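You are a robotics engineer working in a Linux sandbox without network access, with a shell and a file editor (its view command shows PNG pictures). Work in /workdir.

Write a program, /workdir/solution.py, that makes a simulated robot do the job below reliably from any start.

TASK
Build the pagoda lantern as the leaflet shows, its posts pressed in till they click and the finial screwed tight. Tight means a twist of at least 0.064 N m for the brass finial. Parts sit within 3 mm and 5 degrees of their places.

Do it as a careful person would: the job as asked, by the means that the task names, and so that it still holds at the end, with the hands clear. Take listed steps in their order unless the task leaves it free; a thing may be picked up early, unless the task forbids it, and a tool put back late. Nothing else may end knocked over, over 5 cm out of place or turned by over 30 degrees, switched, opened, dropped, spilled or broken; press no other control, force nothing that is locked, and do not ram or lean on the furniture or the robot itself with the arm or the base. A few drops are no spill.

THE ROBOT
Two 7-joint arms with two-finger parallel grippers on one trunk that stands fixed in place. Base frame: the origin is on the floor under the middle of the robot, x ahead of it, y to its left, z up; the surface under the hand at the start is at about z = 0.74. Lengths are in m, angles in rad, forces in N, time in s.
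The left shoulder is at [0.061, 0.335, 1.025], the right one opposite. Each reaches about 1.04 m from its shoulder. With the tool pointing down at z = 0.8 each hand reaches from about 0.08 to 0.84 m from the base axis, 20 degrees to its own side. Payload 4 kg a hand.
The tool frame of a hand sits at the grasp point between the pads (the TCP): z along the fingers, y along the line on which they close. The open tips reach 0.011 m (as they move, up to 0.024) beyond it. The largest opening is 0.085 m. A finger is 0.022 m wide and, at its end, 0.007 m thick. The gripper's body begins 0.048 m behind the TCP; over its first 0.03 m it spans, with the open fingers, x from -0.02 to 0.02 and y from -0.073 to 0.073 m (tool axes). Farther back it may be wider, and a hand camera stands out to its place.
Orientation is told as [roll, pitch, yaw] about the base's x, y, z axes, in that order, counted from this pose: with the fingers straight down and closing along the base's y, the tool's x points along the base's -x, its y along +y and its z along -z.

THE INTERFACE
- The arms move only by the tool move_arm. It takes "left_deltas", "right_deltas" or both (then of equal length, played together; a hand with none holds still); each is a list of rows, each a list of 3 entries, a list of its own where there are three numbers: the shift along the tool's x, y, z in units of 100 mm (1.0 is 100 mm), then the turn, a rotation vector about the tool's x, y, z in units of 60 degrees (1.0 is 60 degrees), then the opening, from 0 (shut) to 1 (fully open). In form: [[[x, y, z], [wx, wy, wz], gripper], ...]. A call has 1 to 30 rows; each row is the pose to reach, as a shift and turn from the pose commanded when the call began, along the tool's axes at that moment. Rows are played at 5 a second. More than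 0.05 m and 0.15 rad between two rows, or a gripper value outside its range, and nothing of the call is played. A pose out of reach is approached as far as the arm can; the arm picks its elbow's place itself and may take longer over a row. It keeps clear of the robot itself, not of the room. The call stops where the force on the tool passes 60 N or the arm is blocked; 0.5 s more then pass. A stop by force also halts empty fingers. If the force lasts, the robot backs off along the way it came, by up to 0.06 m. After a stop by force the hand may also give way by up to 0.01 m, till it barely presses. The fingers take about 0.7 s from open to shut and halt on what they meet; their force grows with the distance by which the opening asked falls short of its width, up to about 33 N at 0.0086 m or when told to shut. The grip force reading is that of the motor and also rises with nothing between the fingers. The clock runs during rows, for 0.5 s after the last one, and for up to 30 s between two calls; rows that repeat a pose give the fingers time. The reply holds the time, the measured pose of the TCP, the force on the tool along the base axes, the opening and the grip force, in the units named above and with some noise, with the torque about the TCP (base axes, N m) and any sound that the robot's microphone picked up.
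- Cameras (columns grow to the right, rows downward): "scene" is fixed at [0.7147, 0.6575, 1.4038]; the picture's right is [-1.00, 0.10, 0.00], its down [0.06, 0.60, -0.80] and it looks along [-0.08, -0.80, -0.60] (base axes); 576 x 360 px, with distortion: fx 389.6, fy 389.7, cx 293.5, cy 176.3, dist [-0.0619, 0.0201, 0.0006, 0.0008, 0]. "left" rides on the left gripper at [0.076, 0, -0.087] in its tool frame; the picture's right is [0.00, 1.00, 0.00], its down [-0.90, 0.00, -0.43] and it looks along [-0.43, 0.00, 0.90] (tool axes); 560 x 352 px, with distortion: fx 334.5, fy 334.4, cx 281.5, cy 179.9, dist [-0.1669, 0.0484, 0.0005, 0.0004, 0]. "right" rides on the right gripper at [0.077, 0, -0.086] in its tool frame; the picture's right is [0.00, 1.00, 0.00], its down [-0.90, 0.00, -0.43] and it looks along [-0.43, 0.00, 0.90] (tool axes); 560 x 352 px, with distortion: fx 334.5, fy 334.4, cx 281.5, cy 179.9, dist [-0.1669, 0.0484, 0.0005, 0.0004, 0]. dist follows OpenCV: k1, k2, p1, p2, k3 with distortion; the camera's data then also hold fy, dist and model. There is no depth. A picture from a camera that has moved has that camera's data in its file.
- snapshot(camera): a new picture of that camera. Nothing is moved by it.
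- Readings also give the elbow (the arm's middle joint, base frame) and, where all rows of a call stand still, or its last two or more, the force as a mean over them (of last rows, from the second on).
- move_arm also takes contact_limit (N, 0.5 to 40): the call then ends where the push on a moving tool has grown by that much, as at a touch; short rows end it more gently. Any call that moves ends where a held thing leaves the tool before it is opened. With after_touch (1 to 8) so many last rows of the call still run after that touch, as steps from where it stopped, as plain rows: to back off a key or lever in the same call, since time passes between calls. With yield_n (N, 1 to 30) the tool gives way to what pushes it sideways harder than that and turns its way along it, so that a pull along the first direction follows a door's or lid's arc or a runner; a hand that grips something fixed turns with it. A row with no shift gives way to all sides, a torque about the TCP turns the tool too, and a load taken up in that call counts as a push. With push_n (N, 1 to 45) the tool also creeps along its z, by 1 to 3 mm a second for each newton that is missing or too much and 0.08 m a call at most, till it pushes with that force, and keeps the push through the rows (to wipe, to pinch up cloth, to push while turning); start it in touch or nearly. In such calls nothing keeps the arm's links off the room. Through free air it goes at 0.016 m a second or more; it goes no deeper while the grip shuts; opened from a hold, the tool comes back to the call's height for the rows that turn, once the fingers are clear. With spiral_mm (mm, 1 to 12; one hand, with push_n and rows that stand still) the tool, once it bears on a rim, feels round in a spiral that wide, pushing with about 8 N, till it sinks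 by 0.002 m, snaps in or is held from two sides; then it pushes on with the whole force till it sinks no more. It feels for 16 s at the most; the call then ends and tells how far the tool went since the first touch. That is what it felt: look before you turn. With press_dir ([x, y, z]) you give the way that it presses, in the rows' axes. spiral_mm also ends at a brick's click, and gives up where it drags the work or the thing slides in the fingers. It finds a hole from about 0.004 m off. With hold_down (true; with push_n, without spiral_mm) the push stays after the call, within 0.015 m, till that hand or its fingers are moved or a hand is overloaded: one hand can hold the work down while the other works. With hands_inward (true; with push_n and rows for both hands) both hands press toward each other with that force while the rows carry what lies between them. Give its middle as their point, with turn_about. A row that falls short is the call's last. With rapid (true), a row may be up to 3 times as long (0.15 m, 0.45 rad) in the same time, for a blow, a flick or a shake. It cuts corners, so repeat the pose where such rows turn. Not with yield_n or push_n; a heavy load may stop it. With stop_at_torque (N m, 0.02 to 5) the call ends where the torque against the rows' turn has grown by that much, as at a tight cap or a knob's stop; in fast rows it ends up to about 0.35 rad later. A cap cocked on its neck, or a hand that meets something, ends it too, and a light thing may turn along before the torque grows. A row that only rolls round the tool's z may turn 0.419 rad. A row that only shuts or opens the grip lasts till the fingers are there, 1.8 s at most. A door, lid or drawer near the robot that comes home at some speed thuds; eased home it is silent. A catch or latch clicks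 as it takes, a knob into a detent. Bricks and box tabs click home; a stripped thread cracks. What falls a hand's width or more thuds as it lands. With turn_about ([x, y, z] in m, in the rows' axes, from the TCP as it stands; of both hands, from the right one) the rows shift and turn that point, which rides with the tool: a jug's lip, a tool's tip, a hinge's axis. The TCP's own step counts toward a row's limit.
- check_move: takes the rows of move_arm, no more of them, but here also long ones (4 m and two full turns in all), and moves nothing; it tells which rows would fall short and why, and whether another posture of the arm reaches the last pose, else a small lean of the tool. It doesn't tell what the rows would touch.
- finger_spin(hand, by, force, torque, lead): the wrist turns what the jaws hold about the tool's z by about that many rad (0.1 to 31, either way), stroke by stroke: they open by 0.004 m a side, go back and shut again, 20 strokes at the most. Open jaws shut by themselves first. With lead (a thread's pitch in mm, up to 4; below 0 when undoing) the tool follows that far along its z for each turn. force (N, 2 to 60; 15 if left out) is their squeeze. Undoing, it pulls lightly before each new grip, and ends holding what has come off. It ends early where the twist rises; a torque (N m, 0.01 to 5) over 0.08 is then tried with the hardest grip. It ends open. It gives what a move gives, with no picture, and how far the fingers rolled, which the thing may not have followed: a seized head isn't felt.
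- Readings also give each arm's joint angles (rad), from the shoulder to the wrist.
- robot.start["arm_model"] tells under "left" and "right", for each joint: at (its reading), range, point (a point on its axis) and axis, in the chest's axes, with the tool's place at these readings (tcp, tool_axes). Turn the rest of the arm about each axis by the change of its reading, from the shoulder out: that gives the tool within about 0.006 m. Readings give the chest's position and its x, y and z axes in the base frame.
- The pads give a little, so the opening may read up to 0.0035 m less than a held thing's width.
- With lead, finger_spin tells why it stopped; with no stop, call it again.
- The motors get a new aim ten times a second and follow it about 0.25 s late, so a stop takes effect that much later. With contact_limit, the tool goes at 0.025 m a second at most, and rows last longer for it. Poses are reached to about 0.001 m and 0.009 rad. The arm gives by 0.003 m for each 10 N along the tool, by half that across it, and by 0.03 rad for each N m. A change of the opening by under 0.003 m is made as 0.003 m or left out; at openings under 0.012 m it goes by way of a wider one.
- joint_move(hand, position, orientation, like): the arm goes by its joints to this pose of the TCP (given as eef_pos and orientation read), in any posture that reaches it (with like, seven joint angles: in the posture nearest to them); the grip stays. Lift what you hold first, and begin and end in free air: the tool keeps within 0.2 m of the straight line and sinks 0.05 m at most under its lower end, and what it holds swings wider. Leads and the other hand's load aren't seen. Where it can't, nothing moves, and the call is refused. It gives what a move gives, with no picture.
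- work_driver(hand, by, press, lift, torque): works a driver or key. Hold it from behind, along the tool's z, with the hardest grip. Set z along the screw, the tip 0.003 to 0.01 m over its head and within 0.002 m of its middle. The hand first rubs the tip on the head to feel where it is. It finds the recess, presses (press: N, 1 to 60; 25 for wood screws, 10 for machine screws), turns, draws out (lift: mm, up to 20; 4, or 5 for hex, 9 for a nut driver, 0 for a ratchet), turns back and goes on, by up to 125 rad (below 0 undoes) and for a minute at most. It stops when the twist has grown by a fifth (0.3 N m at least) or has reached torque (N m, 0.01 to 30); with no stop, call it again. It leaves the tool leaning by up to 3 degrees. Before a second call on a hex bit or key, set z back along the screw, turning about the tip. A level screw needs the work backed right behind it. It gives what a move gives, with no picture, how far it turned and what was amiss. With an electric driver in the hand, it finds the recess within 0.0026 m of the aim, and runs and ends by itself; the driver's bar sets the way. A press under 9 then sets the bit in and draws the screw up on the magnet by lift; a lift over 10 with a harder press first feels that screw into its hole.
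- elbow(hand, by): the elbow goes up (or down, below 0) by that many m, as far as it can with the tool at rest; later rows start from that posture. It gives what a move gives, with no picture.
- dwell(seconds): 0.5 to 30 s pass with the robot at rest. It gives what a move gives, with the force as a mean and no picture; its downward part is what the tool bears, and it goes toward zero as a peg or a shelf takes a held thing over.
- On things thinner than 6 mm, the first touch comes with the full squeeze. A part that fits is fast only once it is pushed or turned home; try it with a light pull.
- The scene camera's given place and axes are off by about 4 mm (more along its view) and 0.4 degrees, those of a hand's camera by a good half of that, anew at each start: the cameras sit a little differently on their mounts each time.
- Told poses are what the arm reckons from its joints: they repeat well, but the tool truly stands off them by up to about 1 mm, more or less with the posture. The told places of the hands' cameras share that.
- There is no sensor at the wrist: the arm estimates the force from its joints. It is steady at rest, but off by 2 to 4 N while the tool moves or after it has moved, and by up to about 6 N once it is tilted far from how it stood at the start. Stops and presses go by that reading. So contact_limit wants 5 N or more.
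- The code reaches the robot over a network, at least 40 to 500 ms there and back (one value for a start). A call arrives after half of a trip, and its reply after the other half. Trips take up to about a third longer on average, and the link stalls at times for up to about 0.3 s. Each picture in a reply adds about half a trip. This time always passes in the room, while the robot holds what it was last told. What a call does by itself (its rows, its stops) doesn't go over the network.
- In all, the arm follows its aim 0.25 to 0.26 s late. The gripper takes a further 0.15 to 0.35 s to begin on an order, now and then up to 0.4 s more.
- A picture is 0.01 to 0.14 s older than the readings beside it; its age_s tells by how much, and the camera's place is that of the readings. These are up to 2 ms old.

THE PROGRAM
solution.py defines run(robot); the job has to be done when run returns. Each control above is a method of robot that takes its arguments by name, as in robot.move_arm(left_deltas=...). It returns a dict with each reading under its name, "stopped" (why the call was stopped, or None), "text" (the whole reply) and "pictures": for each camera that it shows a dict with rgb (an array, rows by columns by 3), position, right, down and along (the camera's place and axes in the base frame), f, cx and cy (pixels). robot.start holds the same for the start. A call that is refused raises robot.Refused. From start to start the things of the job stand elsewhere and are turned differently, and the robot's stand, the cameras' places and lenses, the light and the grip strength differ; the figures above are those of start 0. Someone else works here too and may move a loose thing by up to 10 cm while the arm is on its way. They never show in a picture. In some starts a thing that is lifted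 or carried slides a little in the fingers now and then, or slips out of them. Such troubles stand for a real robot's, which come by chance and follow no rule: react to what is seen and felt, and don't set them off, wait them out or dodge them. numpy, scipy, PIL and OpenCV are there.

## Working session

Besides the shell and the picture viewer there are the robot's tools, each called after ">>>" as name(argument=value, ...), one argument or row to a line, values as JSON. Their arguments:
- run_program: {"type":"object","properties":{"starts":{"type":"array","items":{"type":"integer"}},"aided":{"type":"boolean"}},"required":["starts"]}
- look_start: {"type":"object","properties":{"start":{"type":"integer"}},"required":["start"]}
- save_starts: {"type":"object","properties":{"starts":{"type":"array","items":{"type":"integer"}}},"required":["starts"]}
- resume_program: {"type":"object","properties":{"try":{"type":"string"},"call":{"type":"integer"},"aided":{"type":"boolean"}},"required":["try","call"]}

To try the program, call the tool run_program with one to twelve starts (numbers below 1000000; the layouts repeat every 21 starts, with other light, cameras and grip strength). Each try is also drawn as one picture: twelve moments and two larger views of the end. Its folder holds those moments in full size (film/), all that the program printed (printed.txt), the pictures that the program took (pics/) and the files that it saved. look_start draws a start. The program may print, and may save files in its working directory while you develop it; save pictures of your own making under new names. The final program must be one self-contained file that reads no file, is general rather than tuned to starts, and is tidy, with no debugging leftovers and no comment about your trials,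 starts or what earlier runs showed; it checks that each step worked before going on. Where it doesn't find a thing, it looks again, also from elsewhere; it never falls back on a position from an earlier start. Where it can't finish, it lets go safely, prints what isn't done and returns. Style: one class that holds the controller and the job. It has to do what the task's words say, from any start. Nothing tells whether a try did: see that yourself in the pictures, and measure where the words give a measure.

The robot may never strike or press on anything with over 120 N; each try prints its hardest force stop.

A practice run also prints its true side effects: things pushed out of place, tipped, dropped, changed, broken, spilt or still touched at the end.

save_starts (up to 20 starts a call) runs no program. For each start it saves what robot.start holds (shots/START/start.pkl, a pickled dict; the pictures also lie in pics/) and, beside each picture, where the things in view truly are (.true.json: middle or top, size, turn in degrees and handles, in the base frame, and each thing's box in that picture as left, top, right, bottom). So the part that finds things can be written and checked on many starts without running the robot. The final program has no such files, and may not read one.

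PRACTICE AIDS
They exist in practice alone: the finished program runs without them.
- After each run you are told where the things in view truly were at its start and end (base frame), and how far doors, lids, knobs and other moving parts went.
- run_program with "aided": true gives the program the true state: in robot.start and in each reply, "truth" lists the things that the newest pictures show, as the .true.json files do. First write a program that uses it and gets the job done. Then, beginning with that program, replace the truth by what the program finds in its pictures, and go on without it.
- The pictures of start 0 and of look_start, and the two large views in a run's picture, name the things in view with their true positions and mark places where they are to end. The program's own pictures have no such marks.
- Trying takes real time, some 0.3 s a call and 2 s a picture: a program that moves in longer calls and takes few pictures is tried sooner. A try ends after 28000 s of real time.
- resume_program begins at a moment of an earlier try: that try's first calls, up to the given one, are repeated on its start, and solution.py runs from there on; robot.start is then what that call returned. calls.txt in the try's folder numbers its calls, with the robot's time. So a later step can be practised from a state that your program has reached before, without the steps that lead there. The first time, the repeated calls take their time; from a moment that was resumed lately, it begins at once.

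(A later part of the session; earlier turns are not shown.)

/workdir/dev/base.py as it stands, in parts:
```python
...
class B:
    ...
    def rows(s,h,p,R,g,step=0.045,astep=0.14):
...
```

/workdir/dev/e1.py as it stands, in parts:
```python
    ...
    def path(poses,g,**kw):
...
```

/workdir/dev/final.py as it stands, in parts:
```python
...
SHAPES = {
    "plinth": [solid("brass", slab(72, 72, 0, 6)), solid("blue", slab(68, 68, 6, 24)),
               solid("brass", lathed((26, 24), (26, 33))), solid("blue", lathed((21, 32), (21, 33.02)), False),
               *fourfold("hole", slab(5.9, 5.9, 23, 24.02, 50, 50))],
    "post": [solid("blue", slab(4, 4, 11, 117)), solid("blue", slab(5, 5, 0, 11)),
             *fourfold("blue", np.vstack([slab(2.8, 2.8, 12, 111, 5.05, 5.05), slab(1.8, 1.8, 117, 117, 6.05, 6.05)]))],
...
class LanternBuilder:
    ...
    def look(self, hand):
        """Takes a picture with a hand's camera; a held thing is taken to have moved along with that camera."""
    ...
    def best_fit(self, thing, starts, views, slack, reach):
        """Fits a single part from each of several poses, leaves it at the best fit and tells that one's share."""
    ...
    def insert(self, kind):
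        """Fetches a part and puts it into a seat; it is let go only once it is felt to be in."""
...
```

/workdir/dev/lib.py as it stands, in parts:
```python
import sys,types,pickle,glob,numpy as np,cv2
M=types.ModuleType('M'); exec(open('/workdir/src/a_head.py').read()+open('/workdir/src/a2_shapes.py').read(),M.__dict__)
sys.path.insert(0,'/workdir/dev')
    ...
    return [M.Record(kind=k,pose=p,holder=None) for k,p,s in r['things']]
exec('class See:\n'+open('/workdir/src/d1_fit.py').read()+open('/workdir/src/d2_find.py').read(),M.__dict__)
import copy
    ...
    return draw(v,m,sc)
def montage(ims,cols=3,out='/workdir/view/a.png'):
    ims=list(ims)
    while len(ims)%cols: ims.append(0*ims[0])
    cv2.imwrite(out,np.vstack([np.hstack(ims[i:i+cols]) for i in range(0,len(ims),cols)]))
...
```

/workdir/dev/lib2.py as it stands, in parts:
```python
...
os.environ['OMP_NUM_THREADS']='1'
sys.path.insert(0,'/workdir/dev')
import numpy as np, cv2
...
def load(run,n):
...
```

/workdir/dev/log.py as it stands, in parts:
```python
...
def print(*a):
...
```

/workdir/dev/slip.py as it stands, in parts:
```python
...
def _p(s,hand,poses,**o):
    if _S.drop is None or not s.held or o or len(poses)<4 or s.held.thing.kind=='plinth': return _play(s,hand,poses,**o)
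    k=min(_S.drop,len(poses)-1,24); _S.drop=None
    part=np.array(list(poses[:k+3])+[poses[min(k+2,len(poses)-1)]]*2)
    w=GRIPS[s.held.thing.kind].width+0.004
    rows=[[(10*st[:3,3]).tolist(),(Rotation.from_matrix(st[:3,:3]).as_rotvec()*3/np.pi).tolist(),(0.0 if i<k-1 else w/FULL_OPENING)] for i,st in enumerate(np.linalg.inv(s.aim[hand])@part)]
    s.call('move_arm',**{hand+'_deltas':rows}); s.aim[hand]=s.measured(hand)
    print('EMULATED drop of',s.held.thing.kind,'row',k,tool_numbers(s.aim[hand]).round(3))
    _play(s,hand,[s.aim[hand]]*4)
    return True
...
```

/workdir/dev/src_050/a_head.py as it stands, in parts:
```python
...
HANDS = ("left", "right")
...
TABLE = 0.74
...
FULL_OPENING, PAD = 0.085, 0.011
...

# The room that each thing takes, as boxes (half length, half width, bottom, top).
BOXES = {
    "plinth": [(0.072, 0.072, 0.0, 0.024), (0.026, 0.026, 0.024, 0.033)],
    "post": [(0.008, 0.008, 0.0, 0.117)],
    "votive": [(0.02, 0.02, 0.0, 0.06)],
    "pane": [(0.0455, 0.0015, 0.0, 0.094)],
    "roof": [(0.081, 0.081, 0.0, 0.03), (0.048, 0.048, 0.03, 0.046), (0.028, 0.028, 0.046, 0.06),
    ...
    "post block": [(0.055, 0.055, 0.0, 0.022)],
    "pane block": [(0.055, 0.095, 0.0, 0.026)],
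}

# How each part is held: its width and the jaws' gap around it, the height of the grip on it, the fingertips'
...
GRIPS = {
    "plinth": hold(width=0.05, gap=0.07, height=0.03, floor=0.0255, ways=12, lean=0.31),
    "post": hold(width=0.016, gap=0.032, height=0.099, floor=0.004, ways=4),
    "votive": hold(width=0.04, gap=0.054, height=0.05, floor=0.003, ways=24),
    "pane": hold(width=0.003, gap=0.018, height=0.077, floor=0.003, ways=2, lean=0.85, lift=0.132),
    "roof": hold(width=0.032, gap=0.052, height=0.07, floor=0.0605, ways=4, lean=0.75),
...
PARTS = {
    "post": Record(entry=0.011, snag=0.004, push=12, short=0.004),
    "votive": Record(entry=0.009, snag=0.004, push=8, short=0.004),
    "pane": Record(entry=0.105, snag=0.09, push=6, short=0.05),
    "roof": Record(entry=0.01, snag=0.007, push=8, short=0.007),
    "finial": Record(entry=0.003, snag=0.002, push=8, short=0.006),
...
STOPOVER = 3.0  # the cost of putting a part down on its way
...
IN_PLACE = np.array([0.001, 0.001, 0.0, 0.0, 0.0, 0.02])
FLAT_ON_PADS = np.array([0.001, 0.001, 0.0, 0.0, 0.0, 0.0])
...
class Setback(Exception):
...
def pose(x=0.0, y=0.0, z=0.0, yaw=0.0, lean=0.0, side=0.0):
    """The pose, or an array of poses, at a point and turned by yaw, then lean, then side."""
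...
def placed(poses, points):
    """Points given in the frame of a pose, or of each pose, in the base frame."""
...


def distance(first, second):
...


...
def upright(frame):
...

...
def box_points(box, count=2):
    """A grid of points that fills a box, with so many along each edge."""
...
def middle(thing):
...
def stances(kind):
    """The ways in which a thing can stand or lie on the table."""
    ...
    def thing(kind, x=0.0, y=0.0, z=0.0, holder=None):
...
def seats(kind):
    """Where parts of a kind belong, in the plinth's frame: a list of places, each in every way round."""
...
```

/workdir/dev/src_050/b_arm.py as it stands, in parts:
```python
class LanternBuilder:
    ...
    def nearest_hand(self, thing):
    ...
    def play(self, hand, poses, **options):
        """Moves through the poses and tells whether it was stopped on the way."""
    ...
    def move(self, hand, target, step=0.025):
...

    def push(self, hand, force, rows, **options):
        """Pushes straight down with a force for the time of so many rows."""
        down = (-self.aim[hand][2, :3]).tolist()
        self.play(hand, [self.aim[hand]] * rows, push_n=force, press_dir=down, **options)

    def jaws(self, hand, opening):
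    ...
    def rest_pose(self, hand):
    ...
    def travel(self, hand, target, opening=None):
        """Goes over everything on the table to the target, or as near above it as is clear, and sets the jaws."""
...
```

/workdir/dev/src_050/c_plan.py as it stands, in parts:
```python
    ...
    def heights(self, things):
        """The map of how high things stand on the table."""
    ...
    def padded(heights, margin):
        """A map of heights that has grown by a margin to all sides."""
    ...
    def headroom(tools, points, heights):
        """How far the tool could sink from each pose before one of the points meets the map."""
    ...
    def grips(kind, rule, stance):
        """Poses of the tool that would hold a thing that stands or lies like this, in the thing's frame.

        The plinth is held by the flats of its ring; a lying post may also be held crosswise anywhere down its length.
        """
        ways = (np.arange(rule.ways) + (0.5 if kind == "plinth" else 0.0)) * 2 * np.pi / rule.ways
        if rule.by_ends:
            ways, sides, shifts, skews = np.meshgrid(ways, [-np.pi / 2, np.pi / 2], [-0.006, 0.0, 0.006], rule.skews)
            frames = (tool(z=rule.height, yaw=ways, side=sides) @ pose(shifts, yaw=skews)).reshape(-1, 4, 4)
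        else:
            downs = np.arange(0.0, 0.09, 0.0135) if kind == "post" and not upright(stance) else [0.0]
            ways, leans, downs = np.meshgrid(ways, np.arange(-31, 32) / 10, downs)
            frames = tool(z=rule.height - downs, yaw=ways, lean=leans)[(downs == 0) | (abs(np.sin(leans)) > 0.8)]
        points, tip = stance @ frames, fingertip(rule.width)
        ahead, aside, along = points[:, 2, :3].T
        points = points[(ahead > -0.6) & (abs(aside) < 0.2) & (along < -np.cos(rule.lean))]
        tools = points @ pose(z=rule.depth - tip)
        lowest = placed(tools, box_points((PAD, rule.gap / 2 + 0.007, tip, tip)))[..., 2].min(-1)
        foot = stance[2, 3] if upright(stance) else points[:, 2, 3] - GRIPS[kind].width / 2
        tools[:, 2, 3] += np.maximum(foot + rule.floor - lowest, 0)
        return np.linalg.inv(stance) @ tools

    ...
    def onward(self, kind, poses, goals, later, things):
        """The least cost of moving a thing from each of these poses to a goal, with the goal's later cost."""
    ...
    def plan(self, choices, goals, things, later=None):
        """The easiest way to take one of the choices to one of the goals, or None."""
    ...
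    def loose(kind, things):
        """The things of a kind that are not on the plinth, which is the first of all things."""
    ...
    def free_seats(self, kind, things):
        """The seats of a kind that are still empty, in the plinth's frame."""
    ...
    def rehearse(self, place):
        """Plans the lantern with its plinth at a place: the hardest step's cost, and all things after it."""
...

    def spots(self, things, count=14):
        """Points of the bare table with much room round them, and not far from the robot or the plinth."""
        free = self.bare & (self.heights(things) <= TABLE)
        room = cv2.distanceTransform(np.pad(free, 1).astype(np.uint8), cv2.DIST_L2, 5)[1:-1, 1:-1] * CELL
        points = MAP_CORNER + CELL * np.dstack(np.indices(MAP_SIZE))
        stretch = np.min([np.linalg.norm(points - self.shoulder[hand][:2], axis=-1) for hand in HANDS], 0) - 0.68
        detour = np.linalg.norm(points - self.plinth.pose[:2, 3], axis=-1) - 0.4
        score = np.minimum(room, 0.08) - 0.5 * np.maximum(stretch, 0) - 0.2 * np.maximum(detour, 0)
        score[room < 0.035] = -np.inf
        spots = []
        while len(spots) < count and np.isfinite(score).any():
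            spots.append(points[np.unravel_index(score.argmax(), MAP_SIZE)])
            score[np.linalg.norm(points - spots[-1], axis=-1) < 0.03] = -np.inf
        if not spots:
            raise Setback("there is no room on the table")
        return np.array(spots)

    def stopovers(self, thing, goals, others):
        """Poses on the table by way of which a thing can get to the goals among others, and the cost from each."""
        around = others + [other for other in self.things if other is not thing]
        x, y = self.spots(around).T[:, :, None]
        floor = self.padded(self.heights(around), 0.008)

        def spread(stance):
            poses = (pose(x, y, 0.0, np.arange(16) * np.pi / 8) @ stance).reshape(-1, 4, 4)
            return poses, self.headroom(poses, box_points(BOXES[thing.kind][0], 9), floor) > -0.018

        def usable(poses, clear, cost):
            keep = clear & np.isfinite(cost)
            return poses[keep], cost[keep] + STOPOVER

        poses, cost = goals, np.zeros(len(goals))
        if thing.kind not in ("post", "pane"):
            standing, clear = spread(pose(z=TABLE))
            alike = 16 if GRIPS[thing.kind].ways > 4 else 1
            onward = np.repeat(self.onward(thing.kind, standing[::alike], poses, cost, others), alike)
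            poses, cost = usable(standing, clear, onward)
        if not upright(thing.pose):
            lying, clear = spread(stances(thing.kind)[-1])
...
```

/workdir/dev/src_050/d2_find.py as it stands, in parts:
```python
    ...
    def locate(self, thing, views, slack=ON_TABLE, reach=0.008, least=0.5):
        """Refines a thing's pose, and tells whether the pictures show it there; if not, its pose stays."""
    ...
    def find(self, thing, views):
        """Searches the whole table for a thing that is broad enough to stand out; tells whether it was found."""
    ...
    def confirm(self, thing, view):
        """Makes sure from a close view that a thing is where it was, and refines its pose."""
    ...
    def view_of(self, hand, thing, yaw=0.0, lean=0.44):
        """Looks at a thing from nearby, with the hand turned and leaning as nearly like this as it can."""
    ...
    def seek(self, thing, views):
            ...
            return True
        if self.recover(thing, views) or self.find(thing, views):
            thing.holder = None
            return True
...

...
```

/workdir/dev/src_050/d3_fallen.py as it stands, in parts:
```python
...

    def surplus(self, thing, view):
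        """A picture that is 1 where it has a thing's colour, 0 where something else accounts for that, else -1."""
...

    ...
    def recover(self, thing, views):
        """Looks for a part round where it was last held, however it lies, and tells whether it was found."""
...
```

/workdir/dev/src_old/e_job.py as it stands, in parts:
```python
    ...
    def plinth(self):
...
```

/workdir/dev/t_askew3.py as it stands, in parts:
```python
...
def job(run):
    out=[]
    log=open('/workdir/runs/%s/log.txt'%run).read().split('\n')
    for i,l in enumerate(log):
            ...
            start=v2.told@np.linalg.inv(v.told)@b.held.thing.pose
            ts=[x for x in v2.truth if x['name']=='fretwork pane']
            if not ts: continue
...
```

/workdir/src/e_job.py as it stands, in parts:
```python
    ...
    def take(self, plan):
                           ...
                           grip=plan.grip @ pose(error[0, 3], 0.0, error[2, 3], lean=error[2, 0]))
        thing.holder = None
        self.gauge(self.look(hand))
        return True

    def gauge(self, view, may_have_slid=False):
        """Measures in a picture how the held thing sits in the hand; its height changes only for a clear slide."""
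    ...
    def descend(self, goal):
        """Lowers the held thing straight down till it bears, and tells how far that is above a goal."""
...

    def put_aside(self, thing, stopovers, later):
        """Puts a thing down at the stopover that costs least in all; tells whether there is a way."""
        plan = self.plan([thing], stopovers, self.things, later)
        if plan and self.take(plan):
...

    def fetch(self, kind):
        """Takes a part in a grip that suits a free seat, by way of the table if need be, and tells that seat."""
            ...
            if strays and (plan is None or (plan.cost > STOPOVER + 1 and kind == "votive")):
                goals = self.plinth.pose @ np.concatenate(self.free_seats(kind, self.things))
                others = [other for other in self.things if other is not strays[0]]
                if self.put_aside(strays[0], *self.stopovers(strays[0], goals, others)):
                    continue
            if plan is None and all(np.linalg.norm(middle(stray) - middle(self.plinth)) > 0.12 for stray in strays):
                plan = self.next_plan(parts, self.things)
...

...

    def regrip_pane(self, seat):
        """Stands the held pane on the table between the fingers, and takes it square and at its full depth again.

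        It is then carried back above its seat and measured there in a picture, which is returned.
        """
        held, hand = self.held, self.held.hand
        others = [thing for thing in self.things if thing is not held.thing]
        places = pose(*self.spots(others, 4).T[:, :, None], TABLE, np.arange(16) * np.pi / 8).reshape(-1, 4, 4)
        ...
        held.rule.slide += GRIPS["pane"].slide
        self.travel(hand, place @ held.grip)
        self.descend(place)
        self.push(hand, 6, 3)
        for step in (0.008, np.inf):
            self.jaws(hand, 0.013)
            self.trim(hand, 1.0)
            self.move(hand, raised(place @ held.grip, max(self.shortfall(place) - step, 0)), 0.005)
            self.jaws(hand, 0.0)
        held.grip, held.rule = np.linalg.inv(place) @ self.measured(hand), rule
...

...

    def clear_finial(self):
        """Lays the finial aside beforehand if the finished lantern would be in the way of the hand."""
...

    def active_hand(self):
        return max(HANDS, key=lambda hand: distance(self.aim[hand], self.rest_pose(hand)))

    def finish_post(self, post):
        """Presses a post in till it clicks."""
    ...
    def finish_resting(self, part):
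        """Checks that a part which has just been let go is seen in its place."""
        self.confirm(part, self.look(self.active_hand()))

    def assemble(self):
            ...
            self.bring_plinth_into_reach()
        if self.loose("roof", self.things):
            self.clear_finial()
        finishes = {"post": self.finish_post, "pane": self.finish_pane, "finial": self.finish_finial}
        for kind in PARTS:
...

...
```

```bash
cd /workdir; cat > /tmp/t4.py <<'EOF'
import sys,re; sys.path.insert(0,'/workdir/dev')
from lib2 import *
ims=[]
for run in sorted(glob.glob('/workdir/runs/0[2-5]*')):
    if not os.path.exists(run+'/log.txt'): continue
    log=open(run+'/log.txt').read()
    if 'EMULATED' in log: continue
    for f in sorted(glob.glob(run+'/v*.pkl')):
        try: d=pickle.load(open(f,'rb'))
        except Exception: continue
        if not isinstance(d,dict) or not d.get('held') or d['things'][d['held'][0]][0]!='pane': continue
        tr=[x for x in d['view'].get('truth',[]) if x['name']=='fretwork pane']
        if not tr: continue
        t=max(tr,key=lambda x:x['centre'][2]); P=d['things'][d['held'][0]][1]
        dz=(P[2,3]+0.047-t['centre'][2])*1e3
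        if t['centre'][2]>0.83 and (dz>8 or t['tilt']>3):
            print(f[14:],'dz %.0f'%dz,'tilt',t['tilt'],'grip',d['held'][1][2,3].round(3),'open',d['view']['opening'],'dxy',((t['centre'][:2]-P[:2,3])@P[:2,:2]*1e3).round(0))
            if t['tilt']>3:
                im=d['view']['rgb'][...,::-1].copy(); cv2.putText(im,f[14:],(5,16),0,0.5,(0,0,255),1); ims.append(im)
while len(ims)%3: ims.append(ims[0]*0)
cv2.imwrite('/workdir/view/a.png',np.vstack([np.hstack(ims[k:k+3]) for k in range(0,len(ims),3)]))
EOF
python3 /tmp/t4.py; for r in 032_start91 033_start54 043_start140; do echo == $r; head -14 runs/$r/log.txt | cut -c 1-160; head -3 runs/$r/calls.txt; done
```

```text
026_start54/v059.pkl dz 24 tilt 14 grip 0.09 open 0.0036 dxy [  2. -12.]
026_start54/v060.pkl dz 25 tilt 13 grip 0.09 open 0.0036 dxy [  3. -10.]
026_start54/v061.pkl dz 25 tilt 16 grip 0.09 open 0.0036 dxy [  4. -13.]
026_start54/v062.pkl dz 24 tilt 20 grip 0.09 open 0.0036 dxy [  4. -16.]
027_start68/v035.pkl dz 22 tilt 1 grip 0.088 open 0.0033 dxy [ 0. -1.]
027_start70/v041.pkl dz 39 tilt 1 grip 0.073 open 0.0032 dxy [2. 0.]
031_start86/v047.pkl dz 40 tilt 1 grip 0.073 open 0.0033 dxy [-3. -2.]
031_start86/v048.pkl dz 40 tilt 3 grip 0.073 open 0.0033 dxy [-1. -0.]
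031_start86/v049.pkl dz 41 tilt 2 grip 0.073 open 0.0033 dxy [-2.  0.]
031_start86/v050.pkl dz 40 tilt 1 grip 0.073 open 0.0033 dxy [-2. -1.]
031_start91/v042.pkl dz 42 tilt 14 grip 0.072 open 0.0036 dxy [ -0. -12.]
031_start91/v043.pkl dz 42 tilt 12 grip 0.072 open 0.0032 dxy [ -1. -11.]
032_start91/v001.pkl dz 42 tilt 13 grip 0.072 open 0.0036 dxy [ -0. -12.]
033_start54/v001.pkl dz 25 tilt 14 grip 0.09 open 0.0036 dxy [  3. -11.]
036_start133/v004.pkl dz -1 tilt 8 grip 0.089 open 0.0032 dxy [-3. -0.]
036_start133/v005.pkl dz -6 tilt 24 grip 0.089 open 0.0032 dxy [-11.  -0.]
036_start133/v006.pkl dz -6 tilt 25 grip 0.09 open 0.0032 dxy [-14.  -0.]
036_start133/v007.pkl dz -7 tilt 25 grip 0.09 open 0.0032 dxy [-13.  -0.]
036_start133/v008.pkl dz -6 tilt 25 grip 0.089 open 0.0032 dxy [-14.  -0.]
036_start133/v009.pkl dz -7 tilt 26 grip 0.09 open 0.0032 dxy [-14.  -1.]
036_start133/v010.pkl dz -7 tilt 27 grip 0.089 open 0.0032 dxy [-14.  -0.]
036_start133/v011.pkl dz -7 tilt 27 grip 0.089 open 0.0032 dxy [-13.  -0.]
036_start133/v012.pkl dz -8 tilt 27 grip 0.089 open 0.0032 dxy [-14.  -0.]
036_start133/v013.pkl dz -7 tilt 28 grip 0.089 open 0.0032 dxy [-14.  -1.]
036_start133/v014.pkl dz -8 tilt 28 grip 0.089 open 0.0032 dxy [-14.   0.]
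036_start133/v015.pkl dz -8 tilt 29 grip 0.09 open 0.0032 dxy [-15.  -1.]
036_start133/v016.pkl dz -8 tilt 29 grip 0.089 open 0.0032 dxy [-15.  -0.]
036_start133/v017.pkl dz -8 tilt 29 grip 0.089 open 0.0032 dxy [-15.  -1.]
036_start133/v018.pkl dz -8 tilt 29 grip 0.089 open 0.0032 dxy [-15.  -0.]
036_start133/v019.pkl dz -9 tilt 29 grip 0.089 open 0.0032 dxy [-15.  -0.]
036_start133/v020.pkl dz -8 tilt 30 grip 0.089 open 0.0032 dxy [-15.  -0.]
042_start140/v071.pkl dz 41 tilt 11 grip 0.073 open 0.0036 dxy [ 4. -9.]
043_start140/v001.pkl dz 41 tilt 11 grip 0.073 open 0.0036 dxy [ 4. -8.]
050_start167/v057.pkl dz 8 tilt 1 grip 0.089 open 0.0031 dxy [-1.  1.]
052_start185/v037.pkl dz 36 tilt 0 grip 0.072 open 0.0032 dxy [-1.  0.]
== 032_start91
 461.8   fit v1 pane q 0.37 d [1.  1.3 0. ] err [  1.6 -10.8  42. ] tilt 13
 468.1 descend short 41.2 off [ 0.6 -0.3]
 469.5 push 6 F [1.6, -0.7, 5.0]
   jaws 0.013 0.013 tcp [0.7306 0.2343 0.8533] ([0.733, 0.242, 0.786], 16) [2.1, -0.2, -0.1]
   jaws 0.0 0.0032 tcp [0.7297 0.2345 0.8431] ([0.733, 0.234, 0.787], 0) [0.4, 0.9, 5.1]
 478.2 descend short 31.1 off [ 0.5 -0. ]
 479.6 push 6 F [2.6, 1.1, 5.3]
   jaws 0.013 0.013 tcp [0.7303 0.2345 0.8431] ([0.734, 0.235, 0.787], 0) [1.0, 0.3, 1.8]
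   jaws 0.0 0.0032 tcp [0.7303 0.2351 0.828 ] ([0.734, 0.235, 0.788], 0) [2.9, 0.2, 0.7]
 488.9 descend short 15.3 off [-0.4  0.3]
 490.3 push 6 F [0.9, 0.9, 5.9]
   jaws 0.013 0.013 tcp [0.7295 0.2349 0.8273] ([0.733, 0.235, 0.787], 0) [2.1, 1.1, 3.8]
   jaws 0.0 0.0032 tcp [0.7298 0.235  0.8092] ([0.733, 0.235, 0.787], 0) [2.3, -0.1, 0.7]
 498.1   fit v2 pane q 0.85 d [ 1.9  1.  -0. ] err [0.2 0.3 5.3] tilt 0
1 7.3 s joint_move
2 14.5 s joint_move
3 19.0 s move_arm
== 033_start54
 511.6   fit v1 pane q 0.49 d [-1.9 -0.1 -0. ] err [  1.6 -11.1  24.9] tilt 14
 517.8 descend short 23.7 off [0.5 0.6]
 519.1 push 6 F [-0.9, -1.6, 5.1]
   jaws 0.013 0.0129 tcp [0.7755 0.2733 0.8504] ([0.776, 0.281, 0.786], 16) [1.0, -1.2, 0.2]
   jaws 0.0 0.0036 tcp [0.7761 0.273  0.8486] ([0.777, 0.275, 0.787], 3) [0.7, -0.2, 4.3]
 526.9 descend short 18.9 off [ 0.9 -0.7]
 528.2 push 6 F [1.8, -2.0, 4.5]
   jaws 0.013 0.0129 tcp [0.7764 0.2721 0.8489] ([0.777, 0.274, 0.787], 3) [0.8, -1.8, 0.0]
   jaws 0.0 0.0033 tcp [0.7748 0.2724 0.8317] ([0.777, 0.272, 0.787], 0) [0.7, -0.4, 0.1]
 536.8 descend short 1.7 off [-1.1 -0.2]
 538.1 push 6 F [1.6, -0.7, 4.7]
   jaws 0.013 0.0129 tcp [0.7752 0.2722 0.8316] ([0.778, 0.272, 0.787], 0) [1.0, -0.5, 0.6]
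   jaws 0.0 0.0033 tcp [0.7752 0.2722 0.826 ] ([0.778, 0.272, 0.787], 0) [1.2, -0.5, 1.0]
 544.4   fit v2 pane q 0.45 d [1.5 1.  0. ] err [ 1.5  1.3 -3.6] tilt 0
1 7.0 s joint_move
2 14.1 s joint_move
3 18.4 s move_arm
== 043_start140
 576.8   fit v1 pane q 0.34 d [-3.6 -3.  -0. ] err [ 2.6 -9.9 41.3] tilt 11
 581.9 descend short 42.4 off [0.7 0.4]
 583.1 push 6 F [-2.0, 2.1, 6.1]
 596.1   fit v2 pane q 1.00 d [-1.9 -1.5 -0. ] err [ 1.  -0.6  0.1] tilt 0
 596.1 regrip_pane op 0.0032
 596.1   fit v2 plinth q 0.83 d [-0.7 -0.3  0. ] err [ 0.2 -0.7  0.5] tilt 0
 609.0 descend short 0.0 off [ 1.1 -0.2]
 609.0 lower pane short 0.0 [0.695, 0.13, 0.837, 0.302, 0.196, -0.007]
 611.9   fit v3 plinth q 0.79 d [ 0.1  0.2 -0. ] err [ 0.3 -0.4  0.5] tilt 0
 611.9   fit v3 pane q 0.99 d [0.5 0.1 0. ] err [ 0.1  0.4 -0. ] tilt 0
Done with the held part
 642.4   fit v11 plinth q 0.81 d [ 0.2 -0.1  0. ] err [ 0.5 -0.6  0.5] tilt 0
 642.4   fit v11 roof q 0.83 d [-0.1 -0.2  0. ] err [ 1.  -0.4  0.5] tilt 0
 642.4   fit v11 post block q 0.89 d [-0.2 -0.2  0. ] err [ 1. -1. -0.] tilt 0
1 7.1 s joint_move
2 14.0 s joint_move
3 18.1 s move_arm
```

View /workdir/view/a.png

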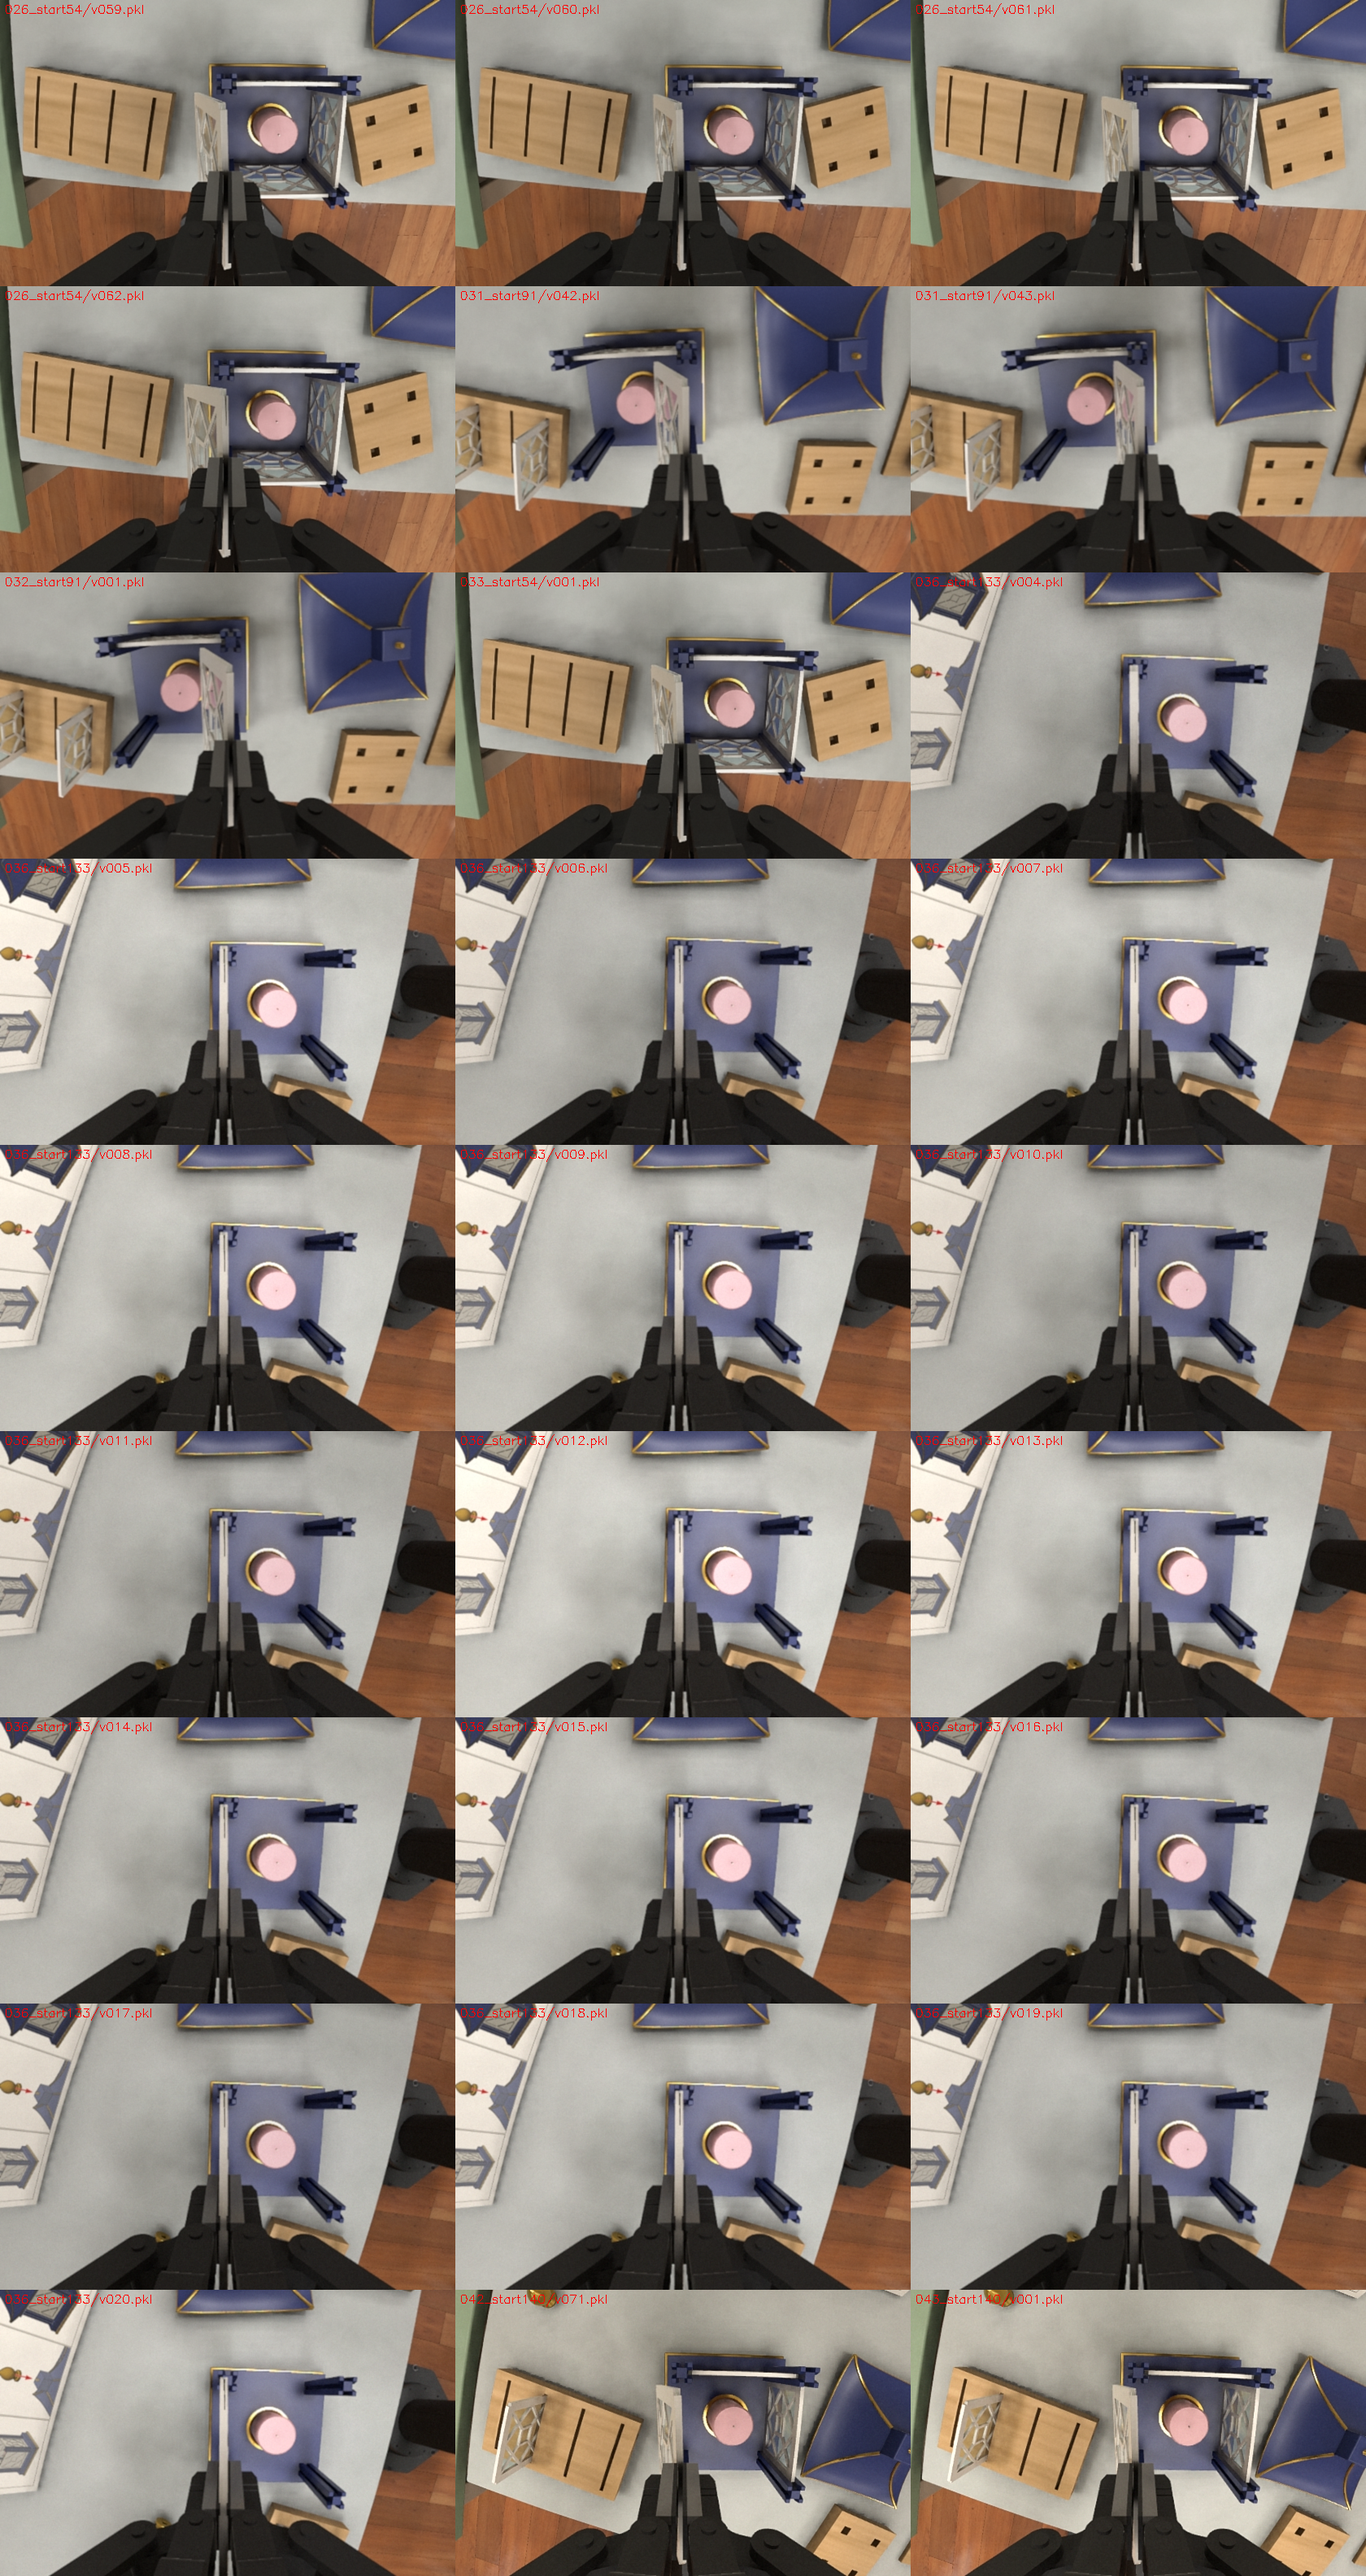

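```bash
cd /workdir; grep -n -B5 -A22 "not in its place" runs/035_start136/log.txt | cut -c 1-170; grep -n -B6 -A2 "stopped on its way" runs/035_start131/log.txt | cut -c 1-260; for r in 051_start180 051_start184 044_start159; do ls runs/$r; done | head -20; grep -h "fit v.* pane q" runs/0{50,52}_*/log.txt | awk '{print $6}' | sort -n | head -30 | tr '\n' ' '
```

```text
111- 517.8 push 6 F [1.1, 1.5, 0.8]
112- 521.0 descend short 1.0 off [-4.1  0.4]
113- 521.0 lower pane short 1.0 [0.591, -0.018, 0.838, -1.692, 0.119, 0.009]
114- 524.2   fit v46 plinth q 0.64 d [-1.6 -0.9  0. ] err [ 0.2 -0.1  0.5] tilt 0
115- 524.2   fit v46 pane q 0.15 d [ 2.2 -0.6 -0. ] err [ 6.6 -1.6 -0. ] tilt 0
116:Setback: the pane is not in its place
117- 560.4   fit v54 plinth q 0.82 d [0.4 0.2 0. ] err [0.5 0.1 0.5] tilt 0
118- 560.4   fit v54 roof q 0.88 d [0. 0. 0.] err [0.1 0.3 0.5] tilt 0
119- 560.4   fit v54 post block q 0.91 d [-0.5  0.  -0. ] err [ 0.7  0.7 -0. ] tilt 0
120- 560.4   fit v54 pane block q 0.93 d [-0.2  0.8  0. ] err [-0.8  0.4  0. ] tilt 0
121- 560.4   fit v54 finial q 0.99 d [-0.6  0.4 -0. ] err [-0.6  0.4 -0. ] tilt 0
122- 560.4   fit v54 pane q 0.75 d [-4.7 -0.3 -0. ] err [-0.3 -1.3 -0. ] tilt 0
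123- 560.4 map_table cpu 63
124- 582.4   fit v55 pane q 0.86 d [ 0.5 10.4 -0. ] err [ 0.2  9.2 -0. ] tilt 0
125- 582.4 take pane left False cost -0.6 [0.591, -0.02, 0.897, -1.665, 0.199, -0.003] op 0.0175 cpu 68
126- 598.2   fit v56 pane q 1.00 d [-0.1 -8.7 -0. ] err [ 0.1  0.5 -0. ] tilt 0
127- 598.2 take pane right False cost -1.4 [0.591, -0.015, 0.897, 1.459, 0.199, 0.003] op 0.0175 cpu 68
128- 600.3   fit v57 pane q 1.00 d [ 0. -0. -0.] err [ 0.2  0.5 -0. ] tilt 0
129- 607.1   fit v58 pane q 1.00 d [0.6 0.2 0. ] err [0.6 0.8 0.1] tilt 0
130- 607.1 take pane right True cost -0.5 [0.591, -0.022, 0.837, 1.461, 0.1, 0.0] op 0.0032 cpu 68
131- 610.4   fit v59 pane q 0.33 d [ 1.3  2.9 -0.8] err [-10.2   7.4 -41.8] tilt 0
132- 610.4   fit v59 pane q 0.40 d [-4.1 -4.1  2.4] err [  8.4  -6.7 -38.4] tilt 0
133- 610.4   fit v59 pane q 0.85 d [-0.7  1.5 -0. ] err [-0.5  2.2 -0.3] tilt 0
134- 610.4   fit v59 plinth q 0.79 d [0.7 0.1 0. ] err [1.3 0.2 0.5] tilt 0
135- 623.9 descend short -0.0 off [0.2 0.7]
136- 623.9 lower pane short -0.0 [0.596, -0.022, 0.837, 1.346, 0.103, 0.0]
137- 627.9   fit v60 plinth q 0.75 d [-0.1  0.2  0. ] err [1.2 0.4 0.5] tilt 0
138- 627.9   fit v60 pane q 0.99 d [-0.1 -0.9 -0. ] err [ 0.4 -0.2 -0. ] tilt 0
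174- 841.7   fit v87 finial q 0.73 d [-0.3 -0.5 -0. ] err [-0.5 -1.   0.8] tilt 86
175- 841.7 take finial left True cost 18.2 [0.736, 0.151, 0.769, 1.98, -0.355, 0.0] op 0.0262 cpu 117
176- 857.9 descend short 0.4 off [-0.2  0.4]
177- 857.9 lower finial short 0.4 [0.758, 0.29, 0.769, -1.584, -0.325, -0.0]
178- 861.4 put_aside finial -> True [0.758 0.27  0.751] up 0.10
179- 864.4 call move_arm ['left hand out of reach, approached as far as the arm can: row 4 (row 4: joint 4 at its end (1 is at the should']
180:Setback: the left hand was stopped on its way
181- 900.2   fit v95 plinth q 0.65 d [0.8 1.  0. ] err [-1.   0.8  0.5] tilt 0
182- 900.2   fit v95 post block q 0.86 d [0.1 0.1 0. ] err [ 0.2  0.9 -0. ] tilt 0
calls.txt
film
film.png
pics
printed.txt
solution.py
calls.txt
film
film.png
pics
printed.txt
solution.py
calls.txt
film
film.png
pics
printed.txt
solution.py
0.66 0.67 0.67 0.68 0.68 0.68 0.70 0.70 0.71 0.71 0.72 0.72 0.72 0.73 0.73 0.73 0.73 0.73 0.74 0.74 0.74 0.75 0.75 0.76 0.77 0.77 0.77 0.77 0.77 0.78 
```

```bash
cd /workdir; cat > /tmp/edit.py <<'EOF'
def sub(f,a,b):
    s=open('/workdir/src/'+f).read(); assert s.count(a)==1,(f,a,s.count(a)); open('/workdir/src/'+f,'w').write(s.replace(a,b))

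sub('a_head.py','''# The room that each thing takes, as boxes (half length, half width, bottom, top).''',
'''# The room that each thing takes, and that the fingers need round a part, as boxes (half length and width, bottom, top).''')
sub('a_head.py','''    "pane block": [(0.055, 0.095, 0.0, 0.026)],
}''','''    "pane block": [(0.055, 0.095, 0.0, 0.026)],
    "fingers": [(0.05, 0.05, 0.0, 0.03)],
}''')

sub('c_plan.py','''        foot = stance[2, 3] if upright(stance) else points[:, 2, 3] - GRIPS[kind].width / 2
''','''        foot = stance[2, 3] if upright(stance) else np.maximum(points[:, 2, 3] - GRIPS[kind].width / 2, TABLE)
''')
sub('c_plan.py','''    def spots(self, things, count=14):
        """Points of the bare table with much room round them, and not far from the robot or the plinth."""''',
'''    def spots(self, things, count, wanted=0.08):
        """Points of the bare table with nearly the room wanted round them, and not far from the robot or the plinth."""''')
sub('c_plan.py','np.minimum(room, 0.08)','np.minimum(room, wanted)')
s=open('/workdir/src/c_plan.py').read(); s=s[:s.index('    def stopovers(')]+'''    def stopovers(self, thing, others):
        """Poses on the table by way of which a thing can get to a free seat among others, and the cost from each.

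        It may be put down standing, lying, or tilted just as it is now.
        """
        around = others + [other for other in self.things if other is not thing]
        x, y = self.spots(around, 14, 0.12 if thing.kind == "roof" else 0.08).T[:, :, None]
        floor = self.padded(self.heights(around), 0.008)

        def level(stance, goals, later):
            poses = (pose(x, y, 0.0, np.arange(16) * np.pi / 8) @ stance).reshape(-1, 4, 4)
            alike = 16 if upright(stance) and GRIPS[thing.kind].ways > 4 else 1
            cost = np.repeat(self.onward(thing.kind, poses[::alike], goals, later, others), alike) + STOPOVER
            clear = self.headroom(poses, box_points(BOXES[thing.kind][0], 9), floor) > -0.018
            return poses[clear & np.isfinite(cost)], cost[clear & np.isfinite(cost)]

        poses = self.plinth.pose @ np.concatenate(self.free_seats(thing.kind, others))
        cost, tipped = np.zeros(len(poses)), [] if upright(thing.pose) else stances(thing.kind)[1:]
        if thing.kind not in ("post", "pane"):
            poses, cost = level(pose(z=TABLE), poses, cost)
        if tipped and abs(thing.pose[2, 2] - tipped[0][2, 2]) > 0.15:
            lowest = min(placed(thing.pose, piece.points)[:, 2].min() for piece in SHAPES[thing.kind])
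            tipped.append(pose(*-middle(thing)[:2], TABLE - lowest) @ thing.pose)
        for stance in tipped:
            poses, cost = (np.concatenate(both) for both in zip((poses, cost), level(stance, poses, cost)))
        return poses[cost > 0], cost[cost > 0]
'''
open('/workdir/src/c_plan.py','w').write(s)

sub('d2_find.py','''        if self.recover(thing, views) or self.find(thing, views):
''','''        if self.find_seated(thing, views):
            thing.holder, thing.short = self.plinth, np.inf
            return True
        if self.recover(thing, views) or self.find(thing, views):
''')
sub('d3_fallen.py','''    def surplus(self''','''    def find_seated(self, thing, views):
        """Looks for a post or a pane in the free seats, and tells whether it has dropped into one."""
        for seat in self.free_seats(thing.kind, self.things) if thing.kind in ("post", "pane") else []:
            thing.pose = self.plinth.pose @ seat[0]
            if self.locate(thing, views, IN_PLACE, 0.003):
                return True
        return False

    def surplus(self''')

sub('b_arm.py','''    def push(self, hand, force, rows, **options):
        """Pushes straight down with a force for the time of so many rows."""
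        down = (-self.aim[hand][2, :3]).tolist()
        self.play(hand, [self.aim[hand]] * rows, push_n=force, press_dir=down, **options)
''','''    def push(self, hand, force, rows, shift=(0.0, 0.0), **options):
        """Pushes straight down with a force for the time of so many rows, and shifts sideways meanwhile."""
        down = (-self.aim[hand][2, :3]).tolist()
        poses = pose(*np.outer(shift, np.linspace(0, 1, rows + 1)[1:])) @ self.aim[hand]
        self.play(hand, poses, push_n=force, press_dir=down, **options)
''')

sub('e_job.py','''    def put_aside(self, thing, stopovers, later):
        """Puts a thing down at the stopover that costs least in all; tells whether there is a way."""
        plan''','''    def put_aside(self, thing, others):
        """Puts a thing down where it is easiest to get on from there among others; tells whether there is a way."""
        stopovers, later = self.stopovers(thing, others)
        plan''')
sub('e_job.py','''    def fetch(self, kind):''','''    def make_room(self, thing):
        """Puts aside a loose part, or the roof, that keeps the hands from a thing; tells whether it could."""
        room = Record(kind="fingers", pose=pose(*middle(thing)[:2], TABLE))
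        for part in self.things:
            others = [other for other in self.things if other is not part]
            free = part.kind == "roof" or (part.kind in PARTS and part.holder is None)
            near = 0 < np.hypot(*(middle(part) - middle(thing))[:2]) < 0.17
            if free and near and self.plan([thing], thing.pose[None], others):
                return self.put_aside(part, others + [room])
        return False

    def fetch(self, kind):''')
sub('e_job.py','''                goals = self.plinth.pose @ np.concatenate(self.free_seats(kind, self.things))
                others = [other for other in self.things if other is not strays[0]]
                if self.put_aside(strays[0], *self.stopovers(strays[0], goals, others)):
                    continue
''','''                if self.put_aside(strays[0], [other for other in self.things if other is not strays[0]]):
                    continue
                if plan is None and kind != "finial" and self.make_room(strays[0]):
                    continue
''')
sub('e_job.py','''        thing.holder = None
        self.gauge(self.look(hand))''','''        thing.holder, thing.home = None, False
        self.gauge(self.look(hand))''')
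s=open('/workdir/src/e_job.py').read(); a=s.index('    def clear_finial('); z=s.index('    def active_hand(')
s=s[:a]+'''    def stand_finial(self):
        """Stands the finial up where the finished lantern won't be in the way of the hand."""
        finial = self.loose("finial", self.things)[0]
        for _ in range(6):
            later = [thing for thing in self.rehearse(self.plinth.pose)[1] if thing.kind != "finial"]
            ready = upright(finial.pose) and self.plan([finial], self.plinth.pose @ seats("finial")[0], later)
            if ready or not (self.put_aside(finial, later) or self.make_room(finial)):
                return

'''+s[z:]
open('/workdir/src/e_job.py','w').write(s)
sub('e_job.py','''        if self.loose("roof", self.things):
            self.clear_finial()
''','''        if self.loose("finial", self.things):
            self.stand_finial()
''')
sub('e_job.py','''        """Checks that a part which has just been let go is seen in its place."""
        self.confirm(part, self.look(self.active_hand()))
''','''        """Checks from nearby that a part is seen in its place."""
        hand = min(HANDS, key=lambda hand: distance(self.aim[hand], part.pose))
        near = np.hypot(*(self.aim[hand] - part.pose)[:2, 3]) < 0.04
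        self.confirm(part, self.look(hand) if near else self.view_of(self.nearest_hand(part), part))
''')
sub('e_job.py','''    def active_hand(self):
        return max(HANDS, key=lambda hand: distance(self.aim[hand], self.rest_pose(hand)))

''','')
sub('e_job.py','''    def regrip_pane(self, seat):
        """Stands the held pane on the table between the fingers, and takes it square and at its full depth again.

        It is then carried back above its seat and measured there in a picture, which is returned.
        """
        held, hand = self.held, self.held.hand
''','''    def gauge_hang(self, view):
        """Tells from a picture how far aside the foot of the held pane is, should it hang from the very fingertips."""
        pane, height = self.held.thing, BOXES["pane"][0][3]
        hinge = pane.pose @ pose(z=self.held.rule.height - PAD + 0.0025)
        hung = hinge @ pose(side=np.arange(-18, 19) / 30) @ pose(z=-height)
        self.best_fit(pane, hung, [view], FLAT_ON_PADS, 0.002)
        return (np.linalg.inv(hinge) @ pane.pose)[1, 3]

    def regrip_pane(self, seat):
        """Stands the held pane on the table, comes over its foot, and takes it square and at its full depth again.

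        It is then carried back above its seat and measured there in a picture, which is returned.
        """
        held, hand = self.held, self.held.hand
''')
sub('e_job.py','''        self.travel(hand, place @ held.grip)
        self.descend(place)
        self.push(hand, 6, 3)
''','''        self.travel(hand, place @ held.grip)
        shift = self.gauge_hang(self.look(hand)) * place[:2, 1]
        self.move(hand, pose(*-shift) @ self.aim[hand])
        self.descend(place)
        self.push(hand, 4, 10, shift)
        self.push(hand, 6, 3)
        held.origin, held.holder = place, None
''')
EOF
cp -r src dev/src_052; python3 /tmp/edit.py && dev/mk.sh dev/log.py && python3 dev/lint.py
```

```text
1593 solution.py
unused run 1522
unused __init__ 362
unused local free_seats {'self'}
unused local matches {'score'}
no docstring: ['wrap', 'unit', 'raised', 'distance', 'yaw_of', 'upright', 'middle', 'run', 'thing', '__init__', 'measured', 'bearing', 'nearest_hand', 'move', 'rest_pose', 'rest', 'camera', 'group', 'put', 'views_round', 'shortfall', 'look_over', 'undone', 'level', 'seen', 'scores', 'grip', 'least_lean', 'turn', 'errors']
```

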